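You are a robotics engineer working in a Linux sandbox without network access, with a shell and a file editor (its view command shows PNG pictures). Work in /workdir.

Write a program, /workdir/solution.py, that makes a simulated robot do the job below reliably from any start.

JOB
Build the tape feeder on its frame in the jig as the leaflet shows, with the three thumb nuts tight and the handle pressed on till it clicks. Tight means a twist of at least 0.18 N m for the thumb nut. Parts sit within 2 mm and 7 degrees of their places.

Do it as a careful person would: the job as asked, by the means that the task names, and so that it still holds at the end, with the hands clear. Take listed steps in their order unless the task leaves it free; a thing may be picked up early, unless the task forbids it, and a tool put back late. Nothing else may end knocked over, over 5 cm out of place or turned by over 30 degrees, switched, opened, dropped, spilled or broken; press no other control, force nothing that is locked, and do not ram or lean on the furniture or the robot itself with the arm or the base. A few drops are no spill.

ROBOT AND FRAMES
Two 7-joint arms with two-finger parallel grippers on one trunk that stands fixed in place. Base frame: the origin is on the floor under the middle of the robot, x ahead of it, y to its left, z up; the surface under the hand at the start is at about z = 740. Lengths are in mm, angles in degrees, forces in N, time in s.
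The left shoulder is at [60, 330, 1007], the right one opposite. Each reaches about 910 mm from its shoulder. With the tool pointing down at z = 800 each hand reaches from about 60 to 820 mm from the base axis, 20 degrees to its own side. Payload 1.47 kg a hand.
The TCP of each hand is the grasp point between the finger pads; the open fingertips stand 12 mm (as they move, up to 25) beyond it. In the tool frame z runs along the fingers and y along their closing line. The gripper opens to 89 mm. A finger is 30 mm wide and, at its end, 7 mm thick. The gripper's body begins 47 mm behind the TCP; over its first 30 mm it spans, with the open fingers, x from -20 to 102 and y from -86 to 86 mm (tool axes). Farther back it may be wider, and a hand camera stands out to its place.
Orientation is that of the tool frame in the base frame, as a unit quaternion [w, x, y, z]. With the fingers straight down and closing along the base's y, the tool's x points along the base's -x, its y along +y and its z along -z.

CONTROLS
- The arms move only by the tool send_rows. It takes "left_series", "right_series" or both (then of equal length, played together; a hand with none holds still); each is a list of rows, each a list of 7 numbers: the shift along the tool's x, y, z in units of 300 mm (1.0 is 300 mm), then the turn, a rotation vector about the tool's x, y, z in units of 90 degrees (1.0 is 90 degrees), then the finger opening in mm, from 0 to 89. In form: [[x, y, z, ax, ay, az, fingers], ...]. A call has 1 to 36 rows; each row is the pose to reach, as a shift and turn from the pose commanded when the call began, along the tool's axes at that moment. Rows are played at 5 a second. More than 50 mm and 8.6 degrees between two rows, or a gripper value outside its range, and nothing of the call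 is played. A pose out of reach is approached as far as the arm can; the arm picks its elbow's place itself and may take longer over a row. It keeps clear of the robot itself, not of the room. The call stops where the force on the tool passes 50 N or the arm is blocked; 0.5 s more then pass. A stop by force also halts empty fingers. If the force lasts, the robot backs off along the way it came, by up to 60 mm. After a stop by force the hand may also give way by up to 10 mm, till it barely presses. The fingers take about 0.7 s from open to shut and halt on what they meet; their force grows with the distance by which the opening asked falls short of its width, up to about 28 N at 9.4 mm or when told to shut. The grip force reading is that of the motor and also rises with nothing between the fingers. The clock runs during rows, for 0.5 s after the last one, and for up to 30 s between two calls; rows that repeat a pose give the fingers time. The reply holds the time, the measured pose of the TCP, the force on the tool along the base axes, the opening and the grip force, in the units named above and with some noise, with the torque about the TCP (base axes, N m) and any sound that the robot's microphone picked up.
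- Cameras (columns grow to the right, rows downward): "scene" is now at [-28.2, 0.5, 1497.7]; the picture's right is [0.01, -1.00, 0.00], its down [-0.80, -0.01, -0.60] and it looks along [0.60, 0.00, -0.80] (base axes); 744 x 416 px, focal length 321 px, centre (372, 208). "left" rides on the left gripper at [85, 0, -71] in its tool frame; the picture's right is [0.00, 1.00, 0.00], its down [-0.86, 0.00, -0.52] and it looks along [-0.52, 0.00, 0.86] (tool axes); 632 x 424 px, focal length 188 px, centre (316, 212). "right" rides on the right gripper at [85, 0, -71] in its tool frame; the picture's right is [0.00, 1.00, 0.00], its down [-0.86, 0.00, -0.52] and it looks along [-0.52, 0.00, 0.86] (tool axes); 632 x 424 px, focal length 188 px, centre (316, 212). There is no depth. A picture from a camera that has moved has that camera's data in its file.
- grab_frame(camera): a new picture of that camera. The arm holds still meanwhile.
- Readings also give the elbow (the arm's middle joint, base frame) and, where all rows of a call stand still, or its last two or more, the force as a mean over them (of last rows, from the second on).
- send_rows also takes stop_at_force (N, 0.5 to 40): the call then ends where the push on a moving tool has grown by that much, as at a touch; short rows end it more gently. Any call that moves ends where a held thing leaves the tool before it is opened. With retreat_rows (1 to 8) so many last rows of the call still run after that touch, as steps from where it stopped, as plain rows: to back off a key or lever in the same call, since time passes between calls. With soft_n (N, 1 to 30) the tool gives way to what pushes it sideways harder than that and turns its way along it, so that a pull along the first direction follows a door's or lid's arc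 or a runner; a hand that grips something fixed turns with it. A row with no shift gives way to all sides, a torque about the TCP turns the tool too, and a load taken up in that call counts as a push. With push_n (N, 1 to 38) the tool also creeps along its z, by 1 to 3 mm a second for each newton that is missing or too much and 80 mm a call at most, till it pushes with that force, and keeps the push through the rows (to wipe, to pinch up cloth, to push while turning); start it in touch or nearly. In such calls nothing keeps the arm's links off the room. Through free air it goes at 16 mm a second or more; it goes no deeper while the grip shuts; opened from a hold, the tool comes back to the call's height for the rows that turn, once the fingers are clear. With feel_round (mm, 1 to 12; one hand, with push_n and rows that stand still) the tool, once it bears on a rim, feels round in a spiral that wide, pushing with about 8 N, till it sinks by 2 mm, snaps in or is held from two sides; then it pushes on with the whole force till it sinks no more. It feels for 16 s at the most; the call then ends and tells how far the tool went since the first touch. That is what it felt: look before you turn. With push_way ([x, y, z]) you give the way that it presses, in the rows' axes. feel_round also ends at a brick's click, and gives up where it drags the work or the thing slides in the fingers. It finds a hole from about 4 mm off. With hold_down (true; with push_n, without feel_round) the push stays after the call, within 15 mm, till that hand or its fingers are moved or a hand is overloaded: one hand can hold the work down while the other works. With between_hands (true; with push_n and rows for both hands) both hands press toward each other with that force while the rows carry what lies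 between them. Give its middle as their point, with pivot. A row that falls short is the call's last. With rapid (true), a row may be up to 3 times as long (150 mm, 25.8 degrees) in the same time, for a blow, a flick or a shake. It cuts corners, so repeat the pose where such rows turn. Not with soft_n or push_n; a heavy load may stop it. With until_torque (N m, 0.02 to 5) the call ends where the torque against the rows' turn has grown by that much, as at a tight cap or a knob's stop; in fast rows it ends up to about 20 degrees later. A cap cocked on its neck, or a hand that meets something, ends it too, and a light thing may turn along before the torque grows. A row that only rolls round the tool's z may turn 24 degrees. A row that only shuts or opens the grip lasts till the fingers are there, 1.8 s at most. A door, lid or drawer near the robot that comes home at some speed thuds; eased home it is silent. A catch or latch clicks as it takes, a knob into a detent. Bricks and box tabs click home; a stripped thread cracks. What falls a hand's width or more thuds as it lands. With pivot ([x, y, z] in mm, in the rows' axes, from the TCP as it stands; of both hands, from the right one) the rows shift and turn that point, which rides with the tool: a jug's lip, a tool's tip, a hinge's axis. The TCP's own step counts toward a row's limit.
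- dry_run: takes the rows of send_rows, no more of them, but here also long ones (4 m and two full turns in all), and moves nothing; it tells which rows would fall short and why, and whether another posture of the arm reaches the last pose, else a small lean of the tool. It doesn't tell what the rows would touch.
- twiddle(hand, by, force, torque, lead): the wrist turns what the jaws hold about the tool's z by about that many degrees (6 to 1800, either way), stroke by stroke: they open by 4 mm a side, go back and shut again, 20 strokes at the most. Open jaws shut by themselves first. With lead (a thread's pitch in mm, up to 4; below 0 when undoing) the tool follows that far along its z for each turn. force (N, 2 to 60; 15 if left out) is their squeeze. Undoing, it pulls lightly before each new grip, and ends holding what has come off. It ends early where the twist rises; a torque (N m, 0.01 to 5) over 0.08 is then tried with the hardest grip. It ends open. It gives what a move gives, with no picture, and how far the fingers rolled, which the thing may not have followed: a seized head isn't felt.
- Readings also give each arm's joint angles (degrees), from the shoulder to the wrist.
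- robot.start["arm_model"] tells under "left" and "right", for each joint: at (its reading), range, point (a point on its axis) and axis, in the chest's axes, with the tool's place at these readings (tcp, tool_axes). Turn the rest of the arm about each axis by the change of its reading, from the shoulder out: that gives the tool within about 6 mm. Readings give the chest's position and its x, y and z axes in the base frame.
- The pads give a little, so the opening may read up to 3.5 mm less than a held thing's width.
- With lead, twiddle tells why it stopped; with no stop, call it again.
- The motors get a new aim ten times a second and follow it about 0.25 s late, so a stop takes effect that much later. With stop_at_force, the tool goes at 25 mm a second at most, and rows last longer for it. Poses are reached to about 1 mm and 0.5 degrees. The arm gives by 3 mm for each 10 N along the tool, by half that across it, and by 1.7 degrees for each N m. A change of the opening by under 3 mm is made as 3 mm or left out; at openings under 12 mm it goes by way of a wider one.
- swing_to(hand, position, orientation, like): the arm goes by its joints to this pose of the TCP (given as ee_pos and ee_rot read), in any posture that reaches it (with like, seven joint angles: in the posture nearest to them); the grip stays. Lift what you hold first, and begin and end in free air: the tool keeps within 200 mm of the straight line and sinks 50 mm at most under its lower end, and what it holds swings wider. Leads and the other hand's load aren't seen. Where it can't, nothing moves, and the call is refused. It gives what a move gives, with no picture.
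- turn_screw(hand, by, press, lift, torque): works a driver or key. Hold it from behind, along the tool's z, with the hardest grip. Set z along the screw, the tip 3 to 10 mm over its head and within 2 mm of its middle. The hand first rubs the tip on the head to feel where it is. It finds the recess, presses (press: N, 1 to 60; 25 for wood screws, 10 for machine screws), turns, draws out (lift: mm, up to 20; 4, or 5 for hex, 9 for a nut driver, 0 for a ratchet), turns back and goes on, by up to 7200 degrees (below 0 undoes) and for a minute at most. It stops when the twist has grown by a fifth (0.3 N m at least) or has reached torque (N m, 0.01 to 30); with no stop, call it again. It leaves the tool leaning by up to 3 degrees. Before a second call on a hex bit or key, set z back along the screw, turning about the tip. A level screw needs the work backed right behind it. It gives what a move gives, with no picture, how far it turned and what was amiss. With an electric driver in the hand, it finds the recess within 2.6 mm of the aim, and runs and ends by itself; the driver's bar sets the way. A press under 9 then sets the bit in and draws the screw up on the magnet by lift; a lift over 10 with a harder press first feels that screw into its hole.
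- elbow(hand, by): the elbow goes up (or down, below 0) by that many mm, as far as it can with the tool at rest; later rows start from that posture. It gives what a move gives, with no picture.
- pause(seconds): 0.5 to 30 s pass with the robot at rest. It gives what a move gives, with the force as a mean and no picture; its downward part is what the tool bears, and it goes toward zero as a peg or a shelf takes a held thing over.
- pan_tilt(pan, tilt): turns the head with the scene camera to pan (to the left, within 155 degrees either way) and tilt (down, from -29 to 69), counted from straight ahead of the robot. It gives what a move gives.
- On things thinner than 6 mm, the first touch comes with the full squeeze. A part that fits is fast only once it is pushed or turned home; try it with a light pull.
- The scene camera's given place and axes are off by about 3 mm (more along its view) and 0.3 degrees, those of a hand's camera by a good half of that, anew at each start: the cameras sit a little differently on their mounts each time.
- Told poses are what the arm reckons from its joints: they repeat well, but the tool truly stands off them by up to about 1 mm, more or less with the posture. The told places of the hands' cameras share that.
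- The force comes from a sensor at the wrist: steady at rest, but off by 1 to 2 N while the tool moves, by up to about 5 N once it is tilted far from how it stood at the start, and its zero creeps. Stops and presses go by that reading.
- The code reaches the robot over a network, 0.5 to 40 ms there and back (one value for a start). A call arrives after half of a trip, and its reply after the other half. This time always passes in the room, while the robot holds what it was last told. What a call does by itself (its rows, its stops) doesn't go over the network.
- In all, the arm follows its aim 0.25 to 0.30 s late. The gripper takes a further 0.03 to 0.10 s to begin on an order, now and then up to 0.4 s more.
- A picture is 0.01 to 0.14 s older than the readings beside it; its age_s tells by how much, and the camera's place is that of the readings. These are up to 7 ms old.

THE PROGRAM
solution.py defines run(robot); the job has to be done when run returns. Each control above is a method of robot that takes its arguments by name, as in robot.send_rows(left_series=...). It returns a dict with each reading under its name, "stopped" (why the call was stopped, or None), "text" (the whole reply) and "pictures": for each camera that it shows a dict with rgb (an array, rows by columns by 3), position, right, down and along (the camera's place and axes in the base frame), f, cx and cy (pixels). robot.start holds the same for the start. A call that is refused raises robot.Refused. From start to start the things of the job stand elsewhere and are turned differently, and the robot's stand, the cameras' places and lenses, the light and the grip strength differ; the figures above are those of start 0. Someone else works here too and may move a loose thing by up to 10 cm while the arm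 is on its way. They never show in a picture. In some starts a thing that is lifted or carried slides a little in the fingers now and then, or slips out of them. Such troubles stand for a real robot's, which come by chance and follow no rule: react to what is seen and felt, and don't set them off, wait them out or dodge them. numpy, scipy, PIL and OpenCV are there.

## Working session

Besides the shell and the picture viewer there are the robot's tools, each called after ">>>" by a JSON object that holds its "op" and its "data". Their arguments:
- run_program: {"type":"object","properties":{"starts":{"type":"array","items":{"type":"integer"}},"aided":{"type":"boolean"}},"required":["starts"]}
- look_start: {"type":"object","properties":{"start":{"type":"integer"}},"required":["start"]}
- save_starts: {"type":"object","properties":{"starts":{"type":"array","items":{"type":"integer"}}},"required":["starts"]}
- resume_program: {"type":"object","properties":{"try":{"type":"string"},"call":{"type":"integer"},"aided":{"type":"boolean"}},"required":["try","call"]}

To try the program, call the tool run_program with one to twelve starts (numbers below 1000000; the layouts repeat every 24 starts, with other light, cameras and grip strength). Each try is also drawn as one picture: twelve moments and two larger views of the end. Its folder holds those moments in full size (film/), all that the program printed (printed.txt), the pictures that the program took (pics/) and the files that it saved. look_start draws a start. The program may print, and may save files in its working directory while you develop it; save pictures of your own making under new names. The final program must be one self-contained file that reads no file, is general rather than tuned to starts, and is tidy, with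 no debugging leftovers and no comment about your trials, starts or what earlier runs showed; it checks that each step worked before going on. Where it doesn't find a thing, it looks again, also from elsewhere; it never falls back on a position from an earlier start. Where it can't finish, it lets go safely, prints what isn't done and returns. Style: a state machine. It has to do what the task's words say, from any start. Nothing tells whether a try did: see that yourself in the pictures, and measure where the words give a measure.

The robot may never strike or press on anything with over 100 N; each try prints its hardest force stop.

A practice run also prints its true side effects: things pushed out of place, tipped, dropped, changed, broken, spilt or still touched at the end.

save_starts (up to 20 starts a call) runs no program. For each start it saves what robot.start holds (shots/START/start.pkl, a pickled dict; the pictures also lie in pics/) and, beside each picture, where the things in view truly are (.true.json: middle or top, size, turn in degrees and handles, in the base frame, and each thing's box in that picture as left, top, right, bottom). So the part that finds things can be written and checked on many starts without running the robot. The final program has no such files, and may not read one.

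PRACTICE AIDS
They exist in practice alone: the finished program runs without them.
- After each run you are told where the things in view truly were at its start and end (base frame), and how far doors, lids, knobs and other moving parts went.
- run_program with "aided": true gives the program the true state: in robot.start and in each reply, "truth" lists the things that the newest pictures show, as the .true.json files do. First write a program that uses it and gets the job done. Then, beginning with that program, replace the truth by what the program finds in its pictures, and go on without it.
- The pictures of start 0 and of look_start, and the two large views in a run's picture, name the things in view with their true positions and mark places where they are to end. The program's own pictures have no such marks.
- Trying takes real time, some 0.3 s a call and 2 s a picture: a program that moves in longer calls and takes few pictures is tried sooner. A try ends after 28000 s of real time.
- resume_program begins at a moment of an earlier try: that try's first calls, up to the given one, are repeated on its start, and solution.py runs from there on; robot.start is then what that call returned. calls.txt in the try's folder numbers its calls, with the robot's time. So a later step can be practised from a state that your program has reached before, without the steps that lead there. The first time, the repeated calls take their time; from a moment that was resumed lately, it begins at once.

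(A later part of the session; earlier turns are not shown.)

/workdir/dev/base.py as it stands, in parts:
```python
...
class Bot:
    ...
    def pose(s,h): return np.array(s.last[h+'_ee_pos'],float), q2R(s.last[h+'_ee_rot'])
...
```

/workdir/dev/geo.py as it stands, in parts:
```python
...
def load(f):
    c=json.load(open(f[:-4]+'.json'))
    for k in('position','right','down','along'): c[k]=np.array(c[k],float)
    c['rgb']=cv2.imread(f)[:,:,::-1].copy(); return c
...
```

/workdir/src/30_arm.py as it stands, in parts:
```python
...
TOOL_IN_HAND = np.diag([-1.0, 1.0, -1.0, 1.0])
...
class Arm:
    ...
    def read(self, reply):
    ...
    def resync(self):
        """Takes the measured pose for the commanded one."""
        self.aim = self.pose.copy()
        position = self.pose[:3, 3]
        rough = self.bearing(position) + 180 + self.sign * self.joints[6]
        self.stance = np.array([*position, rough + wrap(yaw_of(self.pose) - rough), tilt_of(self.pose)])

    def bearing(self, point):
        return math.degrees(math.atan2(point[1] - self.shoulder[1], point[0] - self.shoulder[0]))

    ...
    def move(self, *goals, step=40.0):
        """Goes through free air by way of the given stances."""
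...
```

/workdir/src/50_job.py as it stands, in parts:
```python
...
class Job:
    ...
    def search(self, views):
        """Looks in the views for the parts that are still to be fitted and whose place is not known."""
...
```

```bash
cd /workdir; ls; ls runs; cat dev/lib.py dev/t9.py dev/t12.py dev/skip.py dev/tr.py dev/t6.py
```

```text
dev
layouts.py
mk.sh
pics
runs
shots
solution.py
src
start0
v1.png
002_start1
004_start0
005_start0
006_start0
007_start1
008_start0
009_start24
009_start25
009_start27
009_start32
010_start24
010_start25
010_start27
010_start32
011_start28
012_start24
012_start28
013_start24
014_start24
015_start24
016_start24
017_start49
017_start55
017_start56
017_start57
017_start59
017_start62
018_start62
import sys,os,glob,pickle,time
os.chdir('/workdir'); sys.path.insert(0,'/workdir'); sys.path.insert(0,'/workdir/dev')
for _f in sorted(glob.glob('/workdir/src/[0-8]*.py')): exec(compile(open(_f).read(),_f,'exec'))
import layouts, geo
np.set_printoptions(precision=2,suppress=True,linewidth=200)
KINDS={'white gear':WHITE_GEAR,'yellow gear':YELLOW_GEAR,'sprocket wheel':SPROCKET,'stepper drive':STEPPER,'guide roller':ROLLER,'peel wheel':PEEL_WHEEL,'pinch wheel':PINCH_WHEEL,'thumb nut':NUT,'feeder handle':HANDLE,'latch lever':LEVER,'feeder control card':CARD,'feeder side cover':COVER}
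def true_things(s):
    T=layouts.things(s%24)
    f=[t for t in T if t['name']=='feeder frame'][0]['centre']
    return Thing(FRAME,pose_of(f[0],f[1]+21,PLATE_Z,-90)),[Thing(KINDS[t['name']],pose_of(*t['centre'][:2],740,t['yaw'])) for t in T if t['name'] in KINDS]
def views_of(run,tag=None,mount=None):
    L=pickle.load(open(f'runs/{run}/log.pkl','rb'))
    return [View(l[4],(mount or {}).get(l[1],np.eye(4)),None if l[2] is None else Body(hand_shape(round(l[3]),0,False),l[2])) for l in L if tag in (None,l[0])]
def overlay(view,bodies,sc=3,pad=20,box=None,screens=()):
    px=[view.outline(b,screens)[1] for b in bodies]; allp=np.concatenate(px)
    if box is None:
        box=np.r_[np.maximum(allp.min(0)-pad,0),allp.max(0)+pad].astype(int) if len(allp) else np.array([0,0,632,340])
    box=np.array(box)
    im=cv2.resize(view.rgb[box[1]:box[3],box[0]:box[2]].astype(np.uint8),None,fx=sc,fy=sc,interpolation=cv2.INTER_CUBIC)
    for p,c in zip(px,[(255,0,255),(0,255,255),(255,255,0)]*9):
        for u,v in (p-box[:2]+.5)*sc-.5: cv2.circle(im,(int(u*16),int(v*16)),14,c,-1,cv2.LINE_AA,4)
    return im
from lib import *
class R: pass
def job_of(run):
    L=pickle.load(open(f'runs/{run}/log.pkl','rb'))
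    j=Job.__new__(Job); j.todo=list(LEAFLET); j.loose=[]; j.fitted=[]; j.part=None
    sc=[l for l in L if l[1]=='scene'][-1]
    _,j.leaflet,j.bench=read_bench(View(sc[4]))
    i=[k for k,l in enumerate(L) if l[0]=='survey'][0]
    S=list(itertools.takewhile(lambda l:l[0]=='survey',L[i:]))[:12]
    j.frame=Thing(FRAME,S[0][5]['frame'])
    views=[View(l[4],l[5]['mount'],Body(hand_shape(round(l[3]),0,False),l[2]),j.screens) for l in S]
    return j,views,L
if __name__=='__main__':
  for run in sys.argv[1:]:
    s=int(run.split('start')[1]); j,views,L=job_of(run); _,T=true_things(s)
    area=j.bench.copy()
    for b in j.obstacles(): area&=Grid.outside(b,2)
    print(run)
    for kind in (WHITE_GEAR,YELLOW_GEAR,SPROCKET,STEPPER,CARD,NUT):
        least=kind.least; kind.least=0.3
        out=[]
        for t in detect(kind,views,area):
            n=min(T,key=lambda o:apart(o.pose,t.pose)); d=apart(n.pose,t.pose)
            out.append(f"{t.score:.2f}"+(f"*({d:.1f})" if n.kind is kind and d<8 else f"[{n.kind.name[:5]}]" if d<25 else '[-]'))
        kind.least=least
        print('  ',kind.name[:6],' '.join(out[:6]))
from t9 import *
j,_,L=job_of('017_start57')
views=[View(l[4],l[5]['mount'],Body(hand_shape(round(l[3]),0,False),l[2]),j.screens) for l in L[22:29]]
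views=[v for v in views if v.shows(np.array([[597,138,764.]])).all()]; print(len(views))
views=sorted(views,key=lambda v:np.linalg.norm(v.eye-[597,138,764]))[:3]
t0=time.time()
T=find_fallen(WHITE_GEAR,views,j.obstacles(),np.array([560,141.]),90)
print(time.time()-t0)
for t in T[:6]: print(apply(t.pose,[0,0,10]),round(lean_of(t.pose)),round(t.merit,2),round(t.score,2))
ims=[]
for v in views:
    c=v.project(np.array([597,138,764.])).astype(int); ims.append(overlay(v,T[:1],4,box=np.r_[np.maximum(c-45,0),np.maximum(c-45,0)+90]))
cv2.imwrite('v1.png',np.hstack(ims)[...,::-1])
def PREPARE(job):
    import os
    orient=job.orient
    def o():
        r=orient()
        for st in job.todo[:SKIP]: job.fitted.append(Thing(st.kind,job.frame.pose@st.seat))
        del job.todo[:SKIP]
        return r
    job.orient=o
"""compact trace: tr.py run [from-part] [to-part]"""
import sys,re
L=open(f'/workdir/runs/{sys.argv[1]}/trace.txt').read().split('\n'); on=len(sys.argv)<3; out=''; state=''
for l in L:
    if len(sys.argv)>2 and l.startswith('PLAN '+sys.argv[2]): on=True
    if len(sys.argv)>3 and l.startswith('PLAN '+sys.argv[3]): break
    if not on: continue
    if re.match('[A-Z_]+ ',l):
        state=l.split()[0]
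        if state in('PLAN','RECOVER','SURVEY','SET_DOWN','SCREW','PRESS'): out+='\n'+l+':'
        continue
    l=l.strip()
    m=re.match(r'(\d+) t\d+ (\S+) (\w) (\{.*?\})? ?p\[(.*?)\] (F\[.*?\]) (T\[.*?\]) (w\S+) j7 (\S+) ?(.*)',l)
    if m:
        if state=='SCREW' and m[4]: out+='.'
        if m[10].strip() or (m[4] and state not in('GRASP','SCREW')) or state in('PRESS',): out+=f" |#{m[1]} z{m[5].split()[2]} {m[6]} {m[10].strip()}"+(f" {m[7]} {m[8]} j{m[9]}" if state=='SCREW' else '')
    elif l.startswith('plan'):
        if state!='PLAN': w=l.split(); out+=f" {w[1]} {w[4]} tilt{w[9][:-1]} s{w[-1]}"
    elif l.startswith('held'): out+=' grip s'+l.split('score ')[1].split()[0]+' mv'+str([float(x) for x in l.split('moved [')[1][:-1].split()][:2])
    elif l.startswith('track'): out+=' tr'+l[6:].replace(' score ','s')
    elif l.startswith('seat'): out+=' st['+' '.join(l[6:-1].split()[i] for i in(0,1,2,5))+']'
    elif l.startswith('goal'): g=l[6:-1].split()[2]
    elif ' pic ' in l: pass
    else: out+=' '+l
    if state=='MOUNT' and m and m[4]: out+=f'(goal {g})'
print(out)
from lib import *
class R: start=pickle.load(open('shots/0/start.pkl','rb'))
arms=[Arm(R,'left'),Arm(R,'right')]
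for s in map(int,sys.argv[1:]):
    F,T=true_things(s); fitted=[]; out=[]; t0=time.time()
    for st in LEAFLET:
        goal=F.pose@st.seat; C=[t for t in T if t.kind is st.kind]
        if not C: out.append(st.kind.name[:4]+':?'); continue
        tilts=(0,) if st.kind is NUT else TILTS
        obs=lambda t:[F,Body(JIG,F.pose),*fitted,*[o for o in T if o is not t]]
        P=[(plan_transfer(arms,t,goal,obs(t),tilts),t) for t in C]; P=[p for p in P if p[0]]
        if P: p,t=min(P,key=lambda p:p[0].cost); tag=''
        else:
            t=min(C,key=lambda t:apart(t.pose,goal)); p=plan_relay(arms,t,goal,obs(t)); tag='RELAY'
        out.append(f"{st.kind.name[:4]}:{tag}"+(f"{p.arm.side[0]}{p.pick[4]:.0f}/{p.cost:.0f}" if p else 'NONE'))
        T.remove(t); fitted.append(Thing(st.kind,goal))
    print(s,f'{time.time()-t0:.0f}s',' '.join(out))
```

View /workdir/start0/pics/000_scene.png

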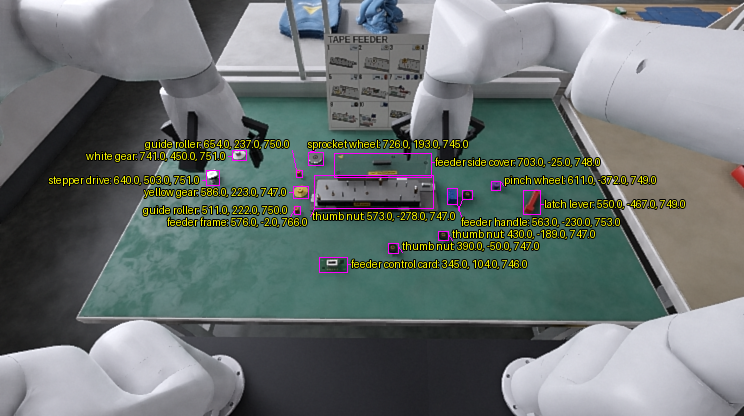

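```bash
cd /workdir; cat solution.py | tail -40 | cut -c1-200; head -c 3500 runs/018_start62/printed.txt; python - <<'E'
import pickle
s=pickle.load(open('shots/0/start.pkl','rb'))
for j in s['arm_model']['left']['joints'] if isinstance(s['arm_model']['left'],dict) and 'joints' in s['arm_model']['left'] else [s['arm_model']['left']]: print(j)
E
```

```text
            count = math.ceil(max(np.linalg.norm(change[:3]) / step, np.linalg.norm(change[3:]) / 8.0))
            path += [self.within_reach(at + change * i / count) for i in range(1, count)] + [goal] * 2
            at = goal
        while path:
            count = sum(1 for _ in itertools.takewhile(lambda s: abs(s[3] - self.stance[3]) < 170, path[:36]))
            piece, path = path[:count], path[count:]
            if self.play(piece) or np.linalg.norm(self.pose[:3, 3] - piece[-1][:3]) > 6:
                raise Setback(f"the {self.side} arm did not get through: {self.stop}")
            # Rows count from the commanded pose, which the scattered readings tell best on average.
            self.aim = self.aim @ twist(0.35 * twist_of(inverse(self.aim) @ self.pose))

    def lower(self, by, force, step):
        """Goes straight down till it touches; tells whether it did."""
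        count = min(36, max(1, math.ceil(by / step)))
        return self.play([raised(self.stance, -by * (i + 1) / count) for i in range(count)], stop_at_force=force)

    def fingers(self, opening):
        self.opening = min(opening, FULL_OPEN)
        self.play([self.stance] * 3)

    def look(self, screens=()):
        picture = self.robot.grab_frame(camera=self.side)["pictures"][self.side]
        hand = Body(hand_shape(round(self.width), whole=False), self.pose)
        return View(picture, np.eye(4) if self.mount is None else self.mount, hand, screens)

def run(robot):
    out=open('trace.txt','w')
    for side in ('left','right'):
        arm=Arm(robot,side)
        H=(340,560,950,180,0); F=(560,150,860,165,0)
        print(side,np.round(arm.joints),file=out)
        tour=[H,(365,420,920,180,0),(710,400,890,180,25),(365,140,920,180,0),H,F,H,F,H,F,(565,-157,860,165,0),(385,288,860,170,0),F,(320,200,860,90,0),F,H,(565,-157,860,165,0),
              (900,220,860,165,45),(585,140,860,195,45),(585,140,860,195,0),H,F,(330,330,860,270,0),F,(627,581,860,200,0),F,H]
        for g in tour:
            g=np.array(g,float)*[1,arm.sign,1,1,1]
            if side=='right': g[3]=360-g[3]
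            try: arm.move(g); e=''
            except Setback as x: e='SHORT'
            r=robot.pause(seconds=0.5)
            print(g.astype(int),np.round(arm.joints).astype(int),np.round(r[side+'_elbow']).astype(int),e,file=out,flush=True)
{'at': [34.0, -30.02, -16.06, 124.09, -7.99, 85.01, -159.28], 'range': [[-175.0, 175.0], [-116.0, 118.0], [-175.0, 175.0], [-3.0, 181.0], [-175.0, 175.0], [-95.0, 178.0], [-175.0, 175.0]], 'point': [[60.0, 330.0, 0.0], [60.0, 330.0, 0.0], [-61.5, 412.0, 253.7], [-17.2, 399.6, 278.9], [312.0, 286.7, 325.5], [312.0, 286.7, 325.5], [383.1, 259.8, 228.5]], 'axis': [[0.0, 0.0, -1.0], [0.5592, 0.829, 0.0], [0.4148, -0.2798, -0.8658], [0.3388, 0.9306, -0.1384], [-0.9318, 0.3522, 0.0872], [0.3536, 0.9354, 0.0001], [0.0001, -0.0001, 1.0]], 'slides': [False, False, False, False, False, False, False], 'tcp': [383.1, 259.8, 78.7], 'tool_axes': [[-1.0, -0.0002, 0.0001], [-0.0002, 1.0, 0.0001], [-0.0001, 0.0001, -1.0]]}
```

```bash
cd /workdir; for s in 56 59 62; do echo == $s; grep -n "out of reach" runs/017_start$s/trace.txt | head -3 | cut -c1-420; done; python dev/t9.py 017_start55 017_start62 017_start49 017_start56 017_start57 017_start59
```

```text
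== 56
171:  115 t182 16 l  p[445.5 377.4 897.6] F[0.2 0.2 0.1] T[-0.02 0.03 -0.01] w51.6/0.0 j7 -176.2  {'left hand out of reach, approached as far as the arm can': 'row 10 (row 10: joint 5, 7 at its end (1 is at the shoulder); short by 25.0 mm and 2.0 degrees)'}
== 59
629:  378 t528 12 r  p[654.2 0.2 829.2] F[-0.1 -0.8 0.2] T[0.12 -0.01 0.00] w26.0/28.5 j7 55.6  {'right hand out of reach, approached as far as the arm can': 'row 11 (row 11: joint 1 at its end (1 is at the shoulder); short by 30.0 mm and 0.0 degrees)'}
== 62
556:  345 t497 11 l  p[569.1 -65.4 838.7] F[-0.4 0.0 0.0] T[0.00 -0.06 0.01] w88.8/0.1 j7 28.9  {'left hand out of reach, approached as far as the arm can': 'row 7 (row 7: joint 1 at its end (1 is at the shoulder); short by 10.0 mm and 2.0 degrees)'}
560:  347 t499 2 l  p[569.3 -63.9 847.0] F[-0.5 0.3 0.4] T[-0.03 -0.07 0.00] w38.0/0.0 j7 28.5  {'left hand out of reach, approached as far as the arm can': 'row 1 (row 1: joint 1 at its end (1 is at the shoulder); short by 17.0 mm and 0.0 degrees)'}
564:  349 t501 2 l  p[570.0 -63.4 859.9] F[-0.3 -0.1 0.4] T[0.00 -0.05 0.00] w38.0/0.1 j7 28.6  {'left hand out of reach, approached as far as the arm can': 'row 1 (row 1: joint 1 at its end (1 is at the shoulder); short by 11.0 mm and 0.0 degrees)'}
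017_start55
   white  0.82*(1.3) 0.61[sproc] 0.54[contr] 0.43[stepp]
   yellow 0.85*(1.6)
   sprock 0.73*(1.1) 0.45[contr] 0.42[stepp] 0.41[white] 0.35[thumb] 0.34[thumb]
   steppe 0.72*(0.9) 0.55[contr] 0.47[stepp] 0.40[sproc] 0.37[sproc] 0.36[thumb]
   contro 0.94*(0.4) 0.93*(0.4) 0.36[-] 0.36[stepp] 0.31[sproc] 0.30[sproc]
   thumb  0.99*(0.2) 0.97*(0.7) 0.96*(0.9) 0.51[contr] 0.51[-] 0.38[stepp]
017_start62
   white  0.90*(1.7) 0.61[stepp] 0.35[contr]
   yellow 0.96*(0.9)
   sprock 0.78*(1.2) 0.57[stepp] 0.37[white] 0.35[contr] 0.31[thumb]
   steppe 0.84*(0.3) 0.44[-] 0.44[-] 0.42[-] 0.40[contr] 0.37[white]
   contro 0.82*(0.9) 0.81*(0.7) 0.40[white] 0.40[stepp] 0.38[stepp] 0.31[white]
   thumb  0.99*(0.7) 0.95*(1.2) 0.94*(1.0) 0.49[contr] 0.41[-] 0.38[side ]Traceback (most recent call last):
  File "/workdir/dev/t9.py", line 15, in <module>
    s=int(run.split('start')[1]); j,views,L=job_of(run); _,T=true_things(s)
                                            ~~~~~~^^^^^
  File "/workdir/dev/t9.py", line 4, in job_of
    L=pickle.load(open(f'runs/{run}/log.pkl','rb'))
                  ~~~~^^^^^^^^^^^^^^^^^^^^^^^^^^^^
FileNotFoundError: [Errno 2] No such file or directory: 'runs/017_start49/log.pkl'
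```

```bash
cd /workdir; head -28 runs/018_start62/trace.txt; ls runs/017_start49; python dev/t9.py 017_start56 017_start57 017_start59
```

```text
left [  83.  -47.  -44.  121.  -31.   96. -134.]
[340 560 950 180   0] [ 20 -34 -52 138 -28  67 -15] [ -54  415 1268] 
[365 420 920 180   0] [ 26 -35 -39 150 -24  61   4] [ -47  418 1271] 
[710 400 890 180  25] [ 26  31 -37 104  40  30 -34] [ 241  275 1237] 
[365 140 920 180   0] [ 68 -22 -34 143 -15  56  44] [  61  407 1295] 
[340 560 950 180   0] [ 37 -51 -62 136 -44  79  -2] [ -81  496 1210] 
[560 150 860 165   0] [ 146  -35 -118  110  -37   58   29] [ 241  397 1233] 
[340 560 950 180   0] [ 36 -50 -61 136 -43  77  -2] [ -80  488 1216] 
[560 150 860 165   0] [ 147  -34 -119  110  -35   58   28] [ 239  392 1236] 
[340 560 950 180   0] [ 35 -48 -61 136 -42  76  -4] [ -76  483 1223] 
[560 150 860 165   0] [ 147  -33 -120  110  -35   57   28] [ 238  390 1238] 
[ 565 -157  860  165    0] [176 -76 -92  74 -76  92  55] [ 347  300 1078] SHORT
[385 288 860 170   0] [ 92 -84 -72 147 -71  94  51] [ 122  617 1056] 
[560 150 860 165   0] [137 -76 -85 105 -76  91  47] [ 302  487 1080] 
[320 200 860  90   0] [106 -89 -69 154 -70  98  -8] [ 189  597 1033] 
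[560 150 860 165   0] [136 -76 -85 105 -75  91  48] [ 301  487 1083] 
[340 560 950 180   0] [ 60 -89 -58 132 -67 112  18] [ -45  607 1038] 
[ 565 -157  860  165    0] [ 49  58 -12  46  11  76  25] [ 250  128 1117] 
[900 220 860 165  45] [  7  64   0  56  19  16 -24] [ 344  293 1089] 
[585 140 860 195  45] [ 96  44 -64 133  46   0  18] [  85  105 1200] 
[585 140 860 195   0] [ 68  39 -59 102  38  61  10] [ 177  157 1219] 
[340 560 950 180   0] [ 102   24 -145  139   16   62  -53] [  72  243 1292] 
[560 150 860 165   0] [ 70  31 -56 110  31  56 -16] [ 161  181 1244] 
[330 330 860 270   0] [ 127   50 -125  162   46   63   54] [ -30  140 1218] 
[560 150 860 165   0] [ 67  29 -53 110  28  55 -14] [ 164  190 1248] 
[627 581 860 200   0] [ 14  48 -53  84  40  68 -26] [ 302  315 1180] 
[560 150 860 165   0] [ 68  30 -54 110  29  55 -15] [ 164  188 1247] 
[340 560 950 180   0] [ 33 -45 -60 136 -40  75  -5] [ -73  472 1232] 
calls.txt
film
film.png
pics
printed.txt
solution.py
trace.txt
017_start56
   white  0.99*(0.6) 0.78[stepp] 0.64[sproc] 0.54[contr] 0.41[-] 0.35[side ]
   yellow 0.89*(0.9) 0.40[yello] 0.38[-] 0.35[-] 0.31[-] 0.31[yello]
   sprock 0.94*(0.5) 0.69[stepp] 0.60[white] 0.55[contr] 0.39[thumb] 0.36[side ]
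   steppe 0.94*(1.5) 0.64[white] 0.58[contr] 0.56[sproc] 0.52[white] 0.48[side ]
   contro 0.97*(0.3) 0.58[stepp] 0.57[stepp] 0.46[white] 0.45[white] 0.43[white]
   thumb  0.98*(1.0) 0.92*(1.2) 0.91*(1.0) 0.79[stepp] 0.68[contr] 0.68[stepp]
017_start57
   white  0.80*(1.2) 0.60[contr] 0.59[sproc] 0.43[stepp] 0.34[white]
   yellow 0.99*(1.4) 0.31[yello]
   sprock 0.92*(0.3) 0.66[white] 0.54[contr] 0.47[sproc] 0.38[stepp] 0.31[thumb]
   steppe 0.85*(1.5) 0.61[contr] 0.53[white] 0.50[sproc] 0.40[-] 0.40[-]
   contro 0.99*(0.9) 0.99*(0.9) 0.41[stepp] 0.40[white] 0.40[white] 0.39[white]
   thumb  0.98*(1.0) 0.93*(0.8) 0.93*(2.2) 0.72[contr] 0.41[stepp] 0.33[sproc]
017_start59
   white  1.00*(0.5) 0.61[contr] 0.61[stepp]
   yellow 0.99*(0.3) 0.37[-] 0.32[-]
   sprock 0.97*(0.2) 0.71[white] 0.62[contr] 0.60[stepp] 0.40[thumb] 0.39[thumb]
   steppe 0.93*(0.1) 0.51[contr] 0.50[white] 0.48[-] 0.48[-] 0.45[sproc]
   contro 0.98*(0.7) 0.49[stepp] 0.48[-] 0.41[-] 0.41[white] 0.40[white]
   thumb  0.98*(0.9) 0.96*(0.5) 0.92*(0.2) 0.71[contr] 0.58[stepp] 0.40[sproc]
```

```bash
cd /workdir; cat src/00_head.py src/10_models.py src/20_vision.py src/30_arm.py > solution.py; cat >> solution.py <<'E'

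def run(robot):
    out=open('trace.txt','w')
    for side in ('left','right'):
        arm=Arm(robot,side)
        H=(340,560,950,180,0); F=(560,150,860,165,0)
        tour=[H,F,H,(565,-157,860,165,0),(385,288,860,170,0),F,(320,200,860,90,0),F,(330,330,860,270,0),(565,-157,860,165,0),
              (900,220,860,165,45),(585,140,860,195,45),(585,140,860,195,0),H,(320,0,830,150,0),(565,-157,830,165,0),(340,500,830,200,0),F,H]
        for g in tour:
            g=np.array(g,float)*[1,arm.sign,1,1,1]
            if side=='right': g[3]=360-g[3]
            try: arm.move(g); e=''
            except Setback as x: e='SHORT'
            j=np.round(arm.joints).astype(int); p=arm.pose.copy(); t=robot.pause(seconds=0.5)['time_s']
            try:
                if side=='left': r=robot.elbow(hand=side,by=300)
                else:
                    x,y,z,w=Rotation.from_matrix((arm.aim@TOOL_IN_HAND)[:3,:3]).as_quat()
                    r=robot.swing_to(hand=side,position=arm.aim[:3,3].tolist(),orientation=[w,x,y,z],like=[-arm.sign*arm.bearing(arm.stance),0,0,110,0,60,arm.sign*(arm.stance[3]-180-arm.bearing(arm.stance))])
                arm.read(r); arm.resync(); m=str(r['stopped'])[:80]+f" {r['time_s']-t:.1f}s"
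            except robot.Refused as x: m=str(x)[:150]
            print(g.astype(int),j,e,'->',np.round(arm.joints).astype(int),m,np.round(np.linalg.norm(arm.pose[:3,3]-p[:3,3]),1),file=out,flush=True)
E
```

```text
(no output)
```

>>> {"op": "run_program", "data": {"starts": [62]}}

```text
start 62: the program ran to its end; ended at 213 s after 116 calls; force stops 0; side effects: none; picture: runs/019_start62/film.png
truly, at the start (base frame, mm): white gear middle [478.0, 48.0, 751.0], turned 60.0 degrees; yellow gear middle [647.0, 457.0, 747.0], turned -78.0 degrees; sprocket wheel middle [385.0, 288.0, 745.0], turned -33.0 degrees; stepper drive middle [806.0, 426.0, 751.0], turned 58.0 degrees; feeder control card middle [627.0, 581.0, 746.0], turned -64.0 degrees; guide roller middle [631.0, 337.0, 750.0], turned -20.0 degrees; guide roller middle [781.0, 300.0, 750.0], turned -108.0 degrees; peel wheel middle [442.0, -224.0, 749.0], turned 9.0 degrees; pinch wheel middle [745.0, -137.0, 749.0], turned -29.0 degrees; latch lever middle [459.0, -63.0, 749.0], turned -93.0 degrees; feeder side cover middle [710.0, 116.0, 748.0], turned -93.0 degrees; thumb nut middle [636.0, -210.0, 747.0], turned 157.0 degrees; thumb nut middle [591.0, -290.0, 747.0], turned -61.0 degrees; thumb nut middle [565.0, -158.0, 747.0], turned -7.0 degrees; feeder handle middle [913.0, -221.0, 753.0], turned -41.0 degrees; feeder frame middle [576.0, 98.0, 766.0], turned -90.0 degrees
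truly, at the end (base frame, mm): white gear middle [478.0, 48.0, 751.0], turned 60.0 degrees; yellow gear middle [647.0, 457.0, 747.0], turned -78.0 degrees; sprocket wheel middle [385.0, 288.0, 745.0], turned -33.0 degrees; stepper drive middle [806.0, 426.0, 751.0], turned 58.0 degrees; feeder control card middle [627.0, 581.0, 746.0], turned -64.0 degrees; guide roller middle [631.0, 337.0, 750.0], turned -20.0 degrees; guide roller middle [781.0, 300.0, 750.0], turned -108.0 degrees; peel wheel middle [442.0, -224.0, 749.0], turned 9.0 degrees; pinch wheel middle [745.0, -137.0, 749.0], turned -29.0 degrees; latch lever middle [459.0, -63.0, 749.0], turned -93.0 degrees; feeder side cover middle [710.0, 116.0, 748.0], turned -93.0 degrees; thumb nut middle [636.0, -210.0, 747.0], turned 157.0 degrees; thumb nut middle [591.0, -290.0, 747.0], turned -61.0 degrees; thumb nut middle [565.0, -158.0, 747.0], turned -7.0 degrees; feeder handle middle [913.0, -221.0, 753.0], turned -41.0 degrees
```

```bash
cd /workdir; cat runs/019_start62/trace.txt | tr -s ' '
```

```text
[340 560 950 180 0] [ 21 -34 -53 138 -29 67 -15] -> [ -1 -24 -35 139 -16 62 -26] None 1.2s 1.2
[560 150 860 165 0] [ 25 19 -6 111 3 50 3] -> [ 25 19 -6 111 2 50 3] None 0.9s 1.2
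[340 560 950 180 0] [ -2 -24 -34 139 -15 62 -27] -> [-15 -22 -23 140 -9 61 -32] None 1.1s 0.7
[ 565 -157 860 165 0] [ 37 58 16 48 -14 76 34] -> [ 37 58 16 48 -14 76 34] None 0.9s 0.6
[385 288 860 170 0] [ 3 -18 4 155 2 43 -5] -> [ 3 -18 4 155 2 43 -4] None 0.9s 0.3
[560 150 860 165 0] [ 10 19 11 111 -4 50 8] -> [ 10 19 11 111 -4 50 8] None 0.8s 0.4
[320 200 860 90 0] [ 16 -27 12 161 7 46 -69] -> [ 16 -27 12 161 7 46 -69] None 0.9s 0.3
[560 150 860 165 0] [ 9 19 12 111 -5 50 8] -> [ 9 19 12 111 -5 50 8] None 0.8s 0.3
[330 330 860 270 0] [ -4 -32 5 165 4 47 88] -> [ -4 -32 5 165 4 47 88] None 0.9s 0.3
[ 565 -157 860 165 0] [ 34 59 23 48 -20 76 36] -> [ 34 59 23 48 -20 76 36] None 1.3s 0.2
[900 220 860 165 45] [ -6 67 23 55 -24 18 1] -> [ -3 66 18 55 -15 17 -4] None 1.0s 1.0
[585 140 860 195 45] [ 94 40 -67 136 7 -2 50] -> [ 55 17 -33 127 -82 19 117] None 2.3s 1.4
[585 140 860 195 0] [ 23 24 -4 104 2 53 34] -> [ 23 24 -4 104 2 53 34] None 0.9s 0.2
[340 560 950 180 0] [ -3 -24 -33 140 -14 61 -28] -> [-16 -21 -22 140 -9 60 -32] None 1.0s 0.2
[320 0 830 150 0] [ 20 4 32 138 -3 39 24] -> [ 20 4 32 138 -3 39 24] None 0.9s 0.5
[ 565 -157 830 165 0] [ 36 59 18 51 -17 72 35] -> [ 36 59 18 51 -17 72 35] None 0.9s 0.3
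[340 500 830 200 0] [-22 -13 -10 156 -4 37 -8] -> [-22 -13 -10 156 -4 37 -8] None 0.9s 0.4
[560 150 860 165 0] [ 6 19 15 112 -7 50 9] -> [ 6 19 15 112 -7 50 9] None 0.9s 0.3
[340 560 950 180 0] [-24 -20 -14 140 -6 60 -35] -> [-24 -20 -14 140 -6 60 -35] None 0.9s 0.4
[ 340 -560 950 180 0] [-27 -20 -11 140 -4 60 -36] -> [-31 -20 -7 140 -3 60 -37] None 0.8s 0.1
[ 560 -150 860 195 0] [ 0 20 22 111 -10 50 11] -> [ 20 19 0 112 0 50 4] None 1.2s 1.5
[ 340 -560 950 180 0] [ -9 -23 -28 139 -12 62 -29] -> [-32 -20 -7 140 -2 60 -37] None 1.2s 1.5
[565 157 860 195 0] [ 33 60 28 46 -24 78 37] -> [44 57 0 48 0 75 29] None 1.3s 1.0
[ 385 -288 860 190 0] [ 23 -19 -16 155 -8 44 3] -> [ 8 -18 -1 155 0 43 -2] None 1.0s 0.7
[ 560 -150 860 195 0] [ 15 19 6 111 -2 50 7] -> [ 17 19 3 111 -1 50 6] None 0.8s 0.5
[ 320 -200 860 270 0] [ 24 -26 2 161 2 45 -65] -> [ 51 -29 -26 161 -17 47 -50] None 1.4s 0.7
[ 560 -150 860 195 0] [ 48 21 -31 111 14 51 -5] -> [ 19 19 1 111 -1 50 6] None 1.4s 1.2
[ 330 -330 860 90 0] [ 3 -31 -4 165 -2 47 92] -> [-37 -40 40 163 31 53 66] None 1.6s 1.3
[565 157 860 195 0] [ 25 65 49 46 -43 82 43] -> [44 57 0 48 0 75 29] None 1.7s 0.6
[ 900 -220 860 195 45] [ 2 64 9 58 2 15 -14] -> [ 6 63 3 57 14 15 -21] None 1.8s 1.8
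[ 585 -140 860 165 45] [ 96 44 -64 133 41 0 21] -> [ 90 35 -70 134 -38 -1 87] None 2.4s 1.0
[ 585 -140 860 165 0] [ 37 24 -19 104 10 53 28] -> [ 20 23 0 105 0 52 35] None 1.3s 0.6
[ 340 -560 950 180 0] [ -9 -22 -28 139 -12 61 -30] -> [-32 -20 -7 140 -3 60 -37] None 2.1s 0.9
[320 0 830 210 0] [ 2 5 50 138 -6 39 27] -> [ 44 4 7 138 -1 39 23] None 1.7s 0.6
[565 157 830 195 0] [45 58 -2 52 2 70 28] -> [45 58 -2 52 2 70 28] None 0.9s 0.1
[ 340 -500 830 160 0] [ 2 -16 -36 156 -16 38 0] -> [-30 -14 -2 156 -1 37 -10] None 1.4s 1.2
[ 560 -150 860 195 0] [ 0 20 22 111 -9 50 11] -> [ 19 18 1 112 0 50 5] None 1.2s 0.6
[ 340 -560 950 180 0] [-10 -22 -28 139 -11 61 -30] -> [-33 -20 -6 140 -2 60 -38] None 1.2s 0.5
```

```bash
cd /workdir; python - <<'E'
import re,glob,collections
D=collections.defaultdict(list)
for f in sorted(glob.glob('runs/01[2-7]*/trace.txt')):
    k=None
    for l in open(f):
        if l.startswith('CHECK'): k=l[6:].strip()
        m=re.search(r'checked \[(.*)\] score (\S+)',l)
        if m: v=list(map(float,m[1].split())); D[k].append(f'{v[2]:.1f}/{m[2]}')
for k,v in D.items(): print(k,' '.join(v))
E
grep -n "heard\|left the tool" runs/017*/trace.txt | cut -c1-330 | head -8
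```

```text
white gear 1.2/0.89 1.0/0.66 0.9/0.66 1.2/0.51 -2.6/0.18 0.7/0.78 0.8/0.55
yellow gear 0.6/0.90 -0.3/0.81 0.4/0.80 4.0/0.90 2.9/0.93 0.7/0.89
sprocket wheel 1.6/0.97 1.2/0.94 0.9/0.92 1.7/0.92 0.9/0.87
stepper drive -0.6/0.95 1.1/0.87 -0.1/0.89 0.7/0.85
control card 0.7/0.95 -1.3/0.85 -0.4/0.98 0.2/0.89
guide roller -0.8/0.96 -0.6/0.94 0.6/0.88 0.2/0.90 -0.2/0.98 -1.4/1.00 0.1/0.89 1.9/1.00
latch lever 1.0/0.86 0.2/0.81 1.6/0.91 1.0/0.89
pinch wheel 0.1/0.94 -0.6/0.99 0.2/0.94 -0.5/0.97
peel wheel -0.9/0.94 -0.8/0.99 -0.8/0.97 -0.9/0.98
side cover -0.3/0.74 0.1/0.88 -0.8/0.88 -1.6/0.82
thumb nut -1.3/0.62 0.9/0.93 -0.3/0.94 4.3/0.99 4.0/0.99 4.2/0.74 1.7/0.60
handle -0.1/0.91 0.1/0.95
runs/017_start55/trace.txt:514:  295 t433 15 r  p[639.1 -209.3 829.1] F[-0.1 0.3 0.2] T[-0.04 0.00 0.01] w0.0/21.1 j7 23.6 stopped in row 4 (right hand): the held thing left the tool; the commanded pose is now the measured one 
runs/017_start55/trace.txt:515:  !! SETBACK the right arm did not get through: stopped in row 4 (right hand): the held thing left the tool; the commanded pose is now the measured one
runs/017_start55/trace.txt:770:  451 t647 28 r {'stop_at_force': 22} p[601.2 -157.7 802.6] F[-0.9 -0.6 1.9] T[0.00 -0.02 0.01] w0.0/21.8 j7 -34.7 TOUCH {'heard': 'snap'}
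runs/017_start57/trace.txt:67:  55 t96 11 l  p[559.7 141.3 832.7] F[-0.3 -0.3 0.0] T[0.04 -0.03 0.01] w0.0/22.9 j7 -1.2 stopped in row 11 (left hand): the held thing left the tool; the commanded pose is now the measured one 
runs/017_start57/trace.txt:68:  !! SETBACK the left arm did not get through: stopped in row 11 (left hand): the held thing left the tool; the commanded pose is now the measured one
runs/017_start59/trace.txt:459:  267 t371 10 l  p[768.6 14.3 828.7] F[-0.7 0.7 -0.6] T[-0.05 -0.12 -0.02] w0.0/22.6 j7 6.3 stopped in row 4 (left hand): the held thing left the tool; the commanded pose is now the measured one 
runs/017_start59/trace.txt:460:  !! SETBACK the left arm did not get through: stopped in row 4 (left hand): the held thing left the tool; the commanded pose is now the measured one
runs/017_start62/trace.txt:221:  154 t232 14 l  p[658.9 325.9 838.7] F[-0.1 0.1 0.0] T[-0.01 -0.02 -0.03] w0.0/22.8 j7 107.1 stopped in row 12 (left hand): the held thing left the tool; the commanded pose is now the measured one 
```

```bash
cd /workdir; for r in 017_start49 017_start55 017_start56 017_start59 017_start62; do echo $r; python dev/tr.py $r yellow sprock | cut -c1-520; done; tail -5 runs/017_start56/printed.txt | cut -c1-300; cat dev/base.py | head -20; python - <<'E'
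import json,glob
f=glob.glob('shots/0/pics/*scene*.true.json') or glob.glob('shots/0/*.true.json')
print(f); print(str(json.load(open(f[0])))[:700])
E
```

```text
017_start49

PLAN yellow gear: left w14.7 tilt-0.0 s0.61 grip s0.51 mv[0.47, -0.14] tr[-0.2 0.2 0.1] [-0.0 -0.1 -0.0]s0.55 st[1.05 0.63 0.24 -0.15] tr[-0.2 -0.0 -1.0] [-0.0 -0.1 -0.0]s0.64 st[1.15 0.87 -0.04 -0.09] |#81 z789.3 F[-0.6 0.2 2.5] (goal 789.62) st[0.75 0.36 -0.05 -0.05] checked [0.19 -0.09 -0.34 -0.62 0.46 -0.05] score 0.81
017_start55

PLAN yellow gear: left w14.7 tilt-0.0 s0.57 grip s0.58 mv[0.46, -0.12] tr[-0.1 0.0 0.4] [-0.0 -0.1 -0.0]s0.65 st[-1.01 -0.14 0.63 0.13] tr[-0.2 -0.2 0.4] [-0.0 -0.0 -0.0]s0.67 st[-1.07 -0.24 0.76 0.08] |#91 z788.7 F[-0.3 -0.1 3.7] (goal 788.56) st[-0.80 -0.55 0.41 0.10] checked [0.28 -0.01 0.37 -0.67 1.05 -0.04] score 0.80
017_start56

PLAN yellow gear: left w14.7 tilt20.0 s0.76 grip s0.94 mv[0.09, -0.69] tr[-0.4 0.4 1.0] [0.0 0.0 0.0]s0.90 st[-0.63 0.04 0.17 0.02] tr[-0.5 0.2 0.4] [0.0 0.0 0.0]s0.84 st[-0.46 0.10 0.18 0.03] |#83 z792.5 F[1.0 -0.8 0.6] TOUCH(goal 790.97) st[-0.47 -0.01 0.18 0.02] checked [0.34 0.41 3.96 -1.18 1.06 -0.16] score 0.90
017_start59

PLAN yellow gear: left w14.7 tilt20.0 s0.76 grip s0.79 mv[0.08, -0.29] tr[-0.4 0.2 0.7] [0.0 -0.1 0.0]s0.87 st[0.23 -0.59 0.13 0.31] tr[0.4 0.3 -0.9] [0.0 0.1 0.0]s0.84 st[0.69 -0.70 0.09 0.29] |#79 z792.1 F[-0.7 -0.3 2.4] (goal 792.43) st[0.45 -0.83 0.05 0.33] checked [0.27 0.32 2.91 -1.71 0.94 -0.09] score 0.93
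017_start62

PLAN yellow gear: left w14.7 tilt-0.0 s0.59 grip s0.56 mv[0.8, -0.08] tr[-0.0 -0.3 0.4] [-0.0 -0.1 0.0]s0.69 st[0.43 0.16 0.07 0.34] tr[-0.2 -0.0 0.4] [0.0 -0.0 0.0]s0.67 st[0.52 0.09 0.34 0.35] |#121 z789.3 F[-1.2 -0.4 4.4] (goal 788.47) st[0.29 -0.15 0.32 0.36] checked [0.41 0.07 0.65 -1.05 0.62 -0.04] score 0.89
white gear fitted
yellow gear fitted
MOUNT: the sprocket wheel does not go down on its seat
LEAVE: the left arm did not get through: 
not done: sprocket wheel, stepper drive, control card, guide roller, guide roller, latch lever, pinch wheel, peel wheel, side cover, thumb nut, thumb nut, thumb nut, handle
import math, pickle, time
import numpy as np
import cv2
from scipy.spatial.transform import Rotation as Rot

def q2R(q): return Rot.from_quat([q[1],q[2],q[3],q[0]]).as_matrix()
def R2q(R):
    q=Rot.from_matrix(R).as_quat(); return [float(q[3]),float(q[0]),float(q[1]),float(q[2])]
def Rz(a): return Rot.from_euler('z',a,degrees=True).as_matrix()
def Ry(a): return Rot.from_euler('y',a,degrees=True).as_matrix()
def Rx(a): return Rot.from_euler('x',a,degrees=True).as_matrix()
DOWN=np.diag([-1.,1.,-1.])
def down(yaw=0,pitch=0): return Rz(yaw)@Ry(-pitch)@DOWN

class Bot:
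    def __init__(s,robot):
        s.r=robot; s.last=robot.start
        s.grip={h:min(89.,robot.start[h+'_gripper_width']) for h in('left','right')}
    def pose(s,h): return np.array(s.last[h+'_ee_pos'],float), q2R(s.last[h+'_ee_rot'])
    def move(s,h,p,R=None,g=None,step=45,rot=8,hold=0,**kw):
['shots/0/pics/000_scene.true.json']
{'time_s': 0.0, 'things': [{'name': 'white gear', 'centre': [741.0, 450.0, 751.0], 'size': [41.0, 41.0, 21.0], 'yaw': 120.0, 'tilt': 0, 'foot_top_z': [740.0, 761.0], 'box': [232, 150, 246, 160]}, {'name': 'yellow gear', 'centre': [586.0, 223.0, 747.0], 'size': [43.0, 43.0, 14.0], 'yaw': -114.0, 'tilt': 0, 'foot_top_z': [740.0, 754.0], 'box': [293, 186, 308, 198]}, {'name': 'sprocket wheel', 'centre': [726.0, 193.0, 745.0], 'size': [47.0, 47.0, 10.0], 'yaw': -100.0, 'tilt': 0, 'foot_top_z': [740.0, 750.0], 'box': [308, 152, 323, 165]}, {'name': 'stepper drive', 'centre': [640.0, 503.0, 751.0], 'size': [28.0, 51.0, 21.0], 'yaw': 125.0, 'tilt': 0, 'foot_top_z': [740.0, 761.0], 'box': [206, 170,
```

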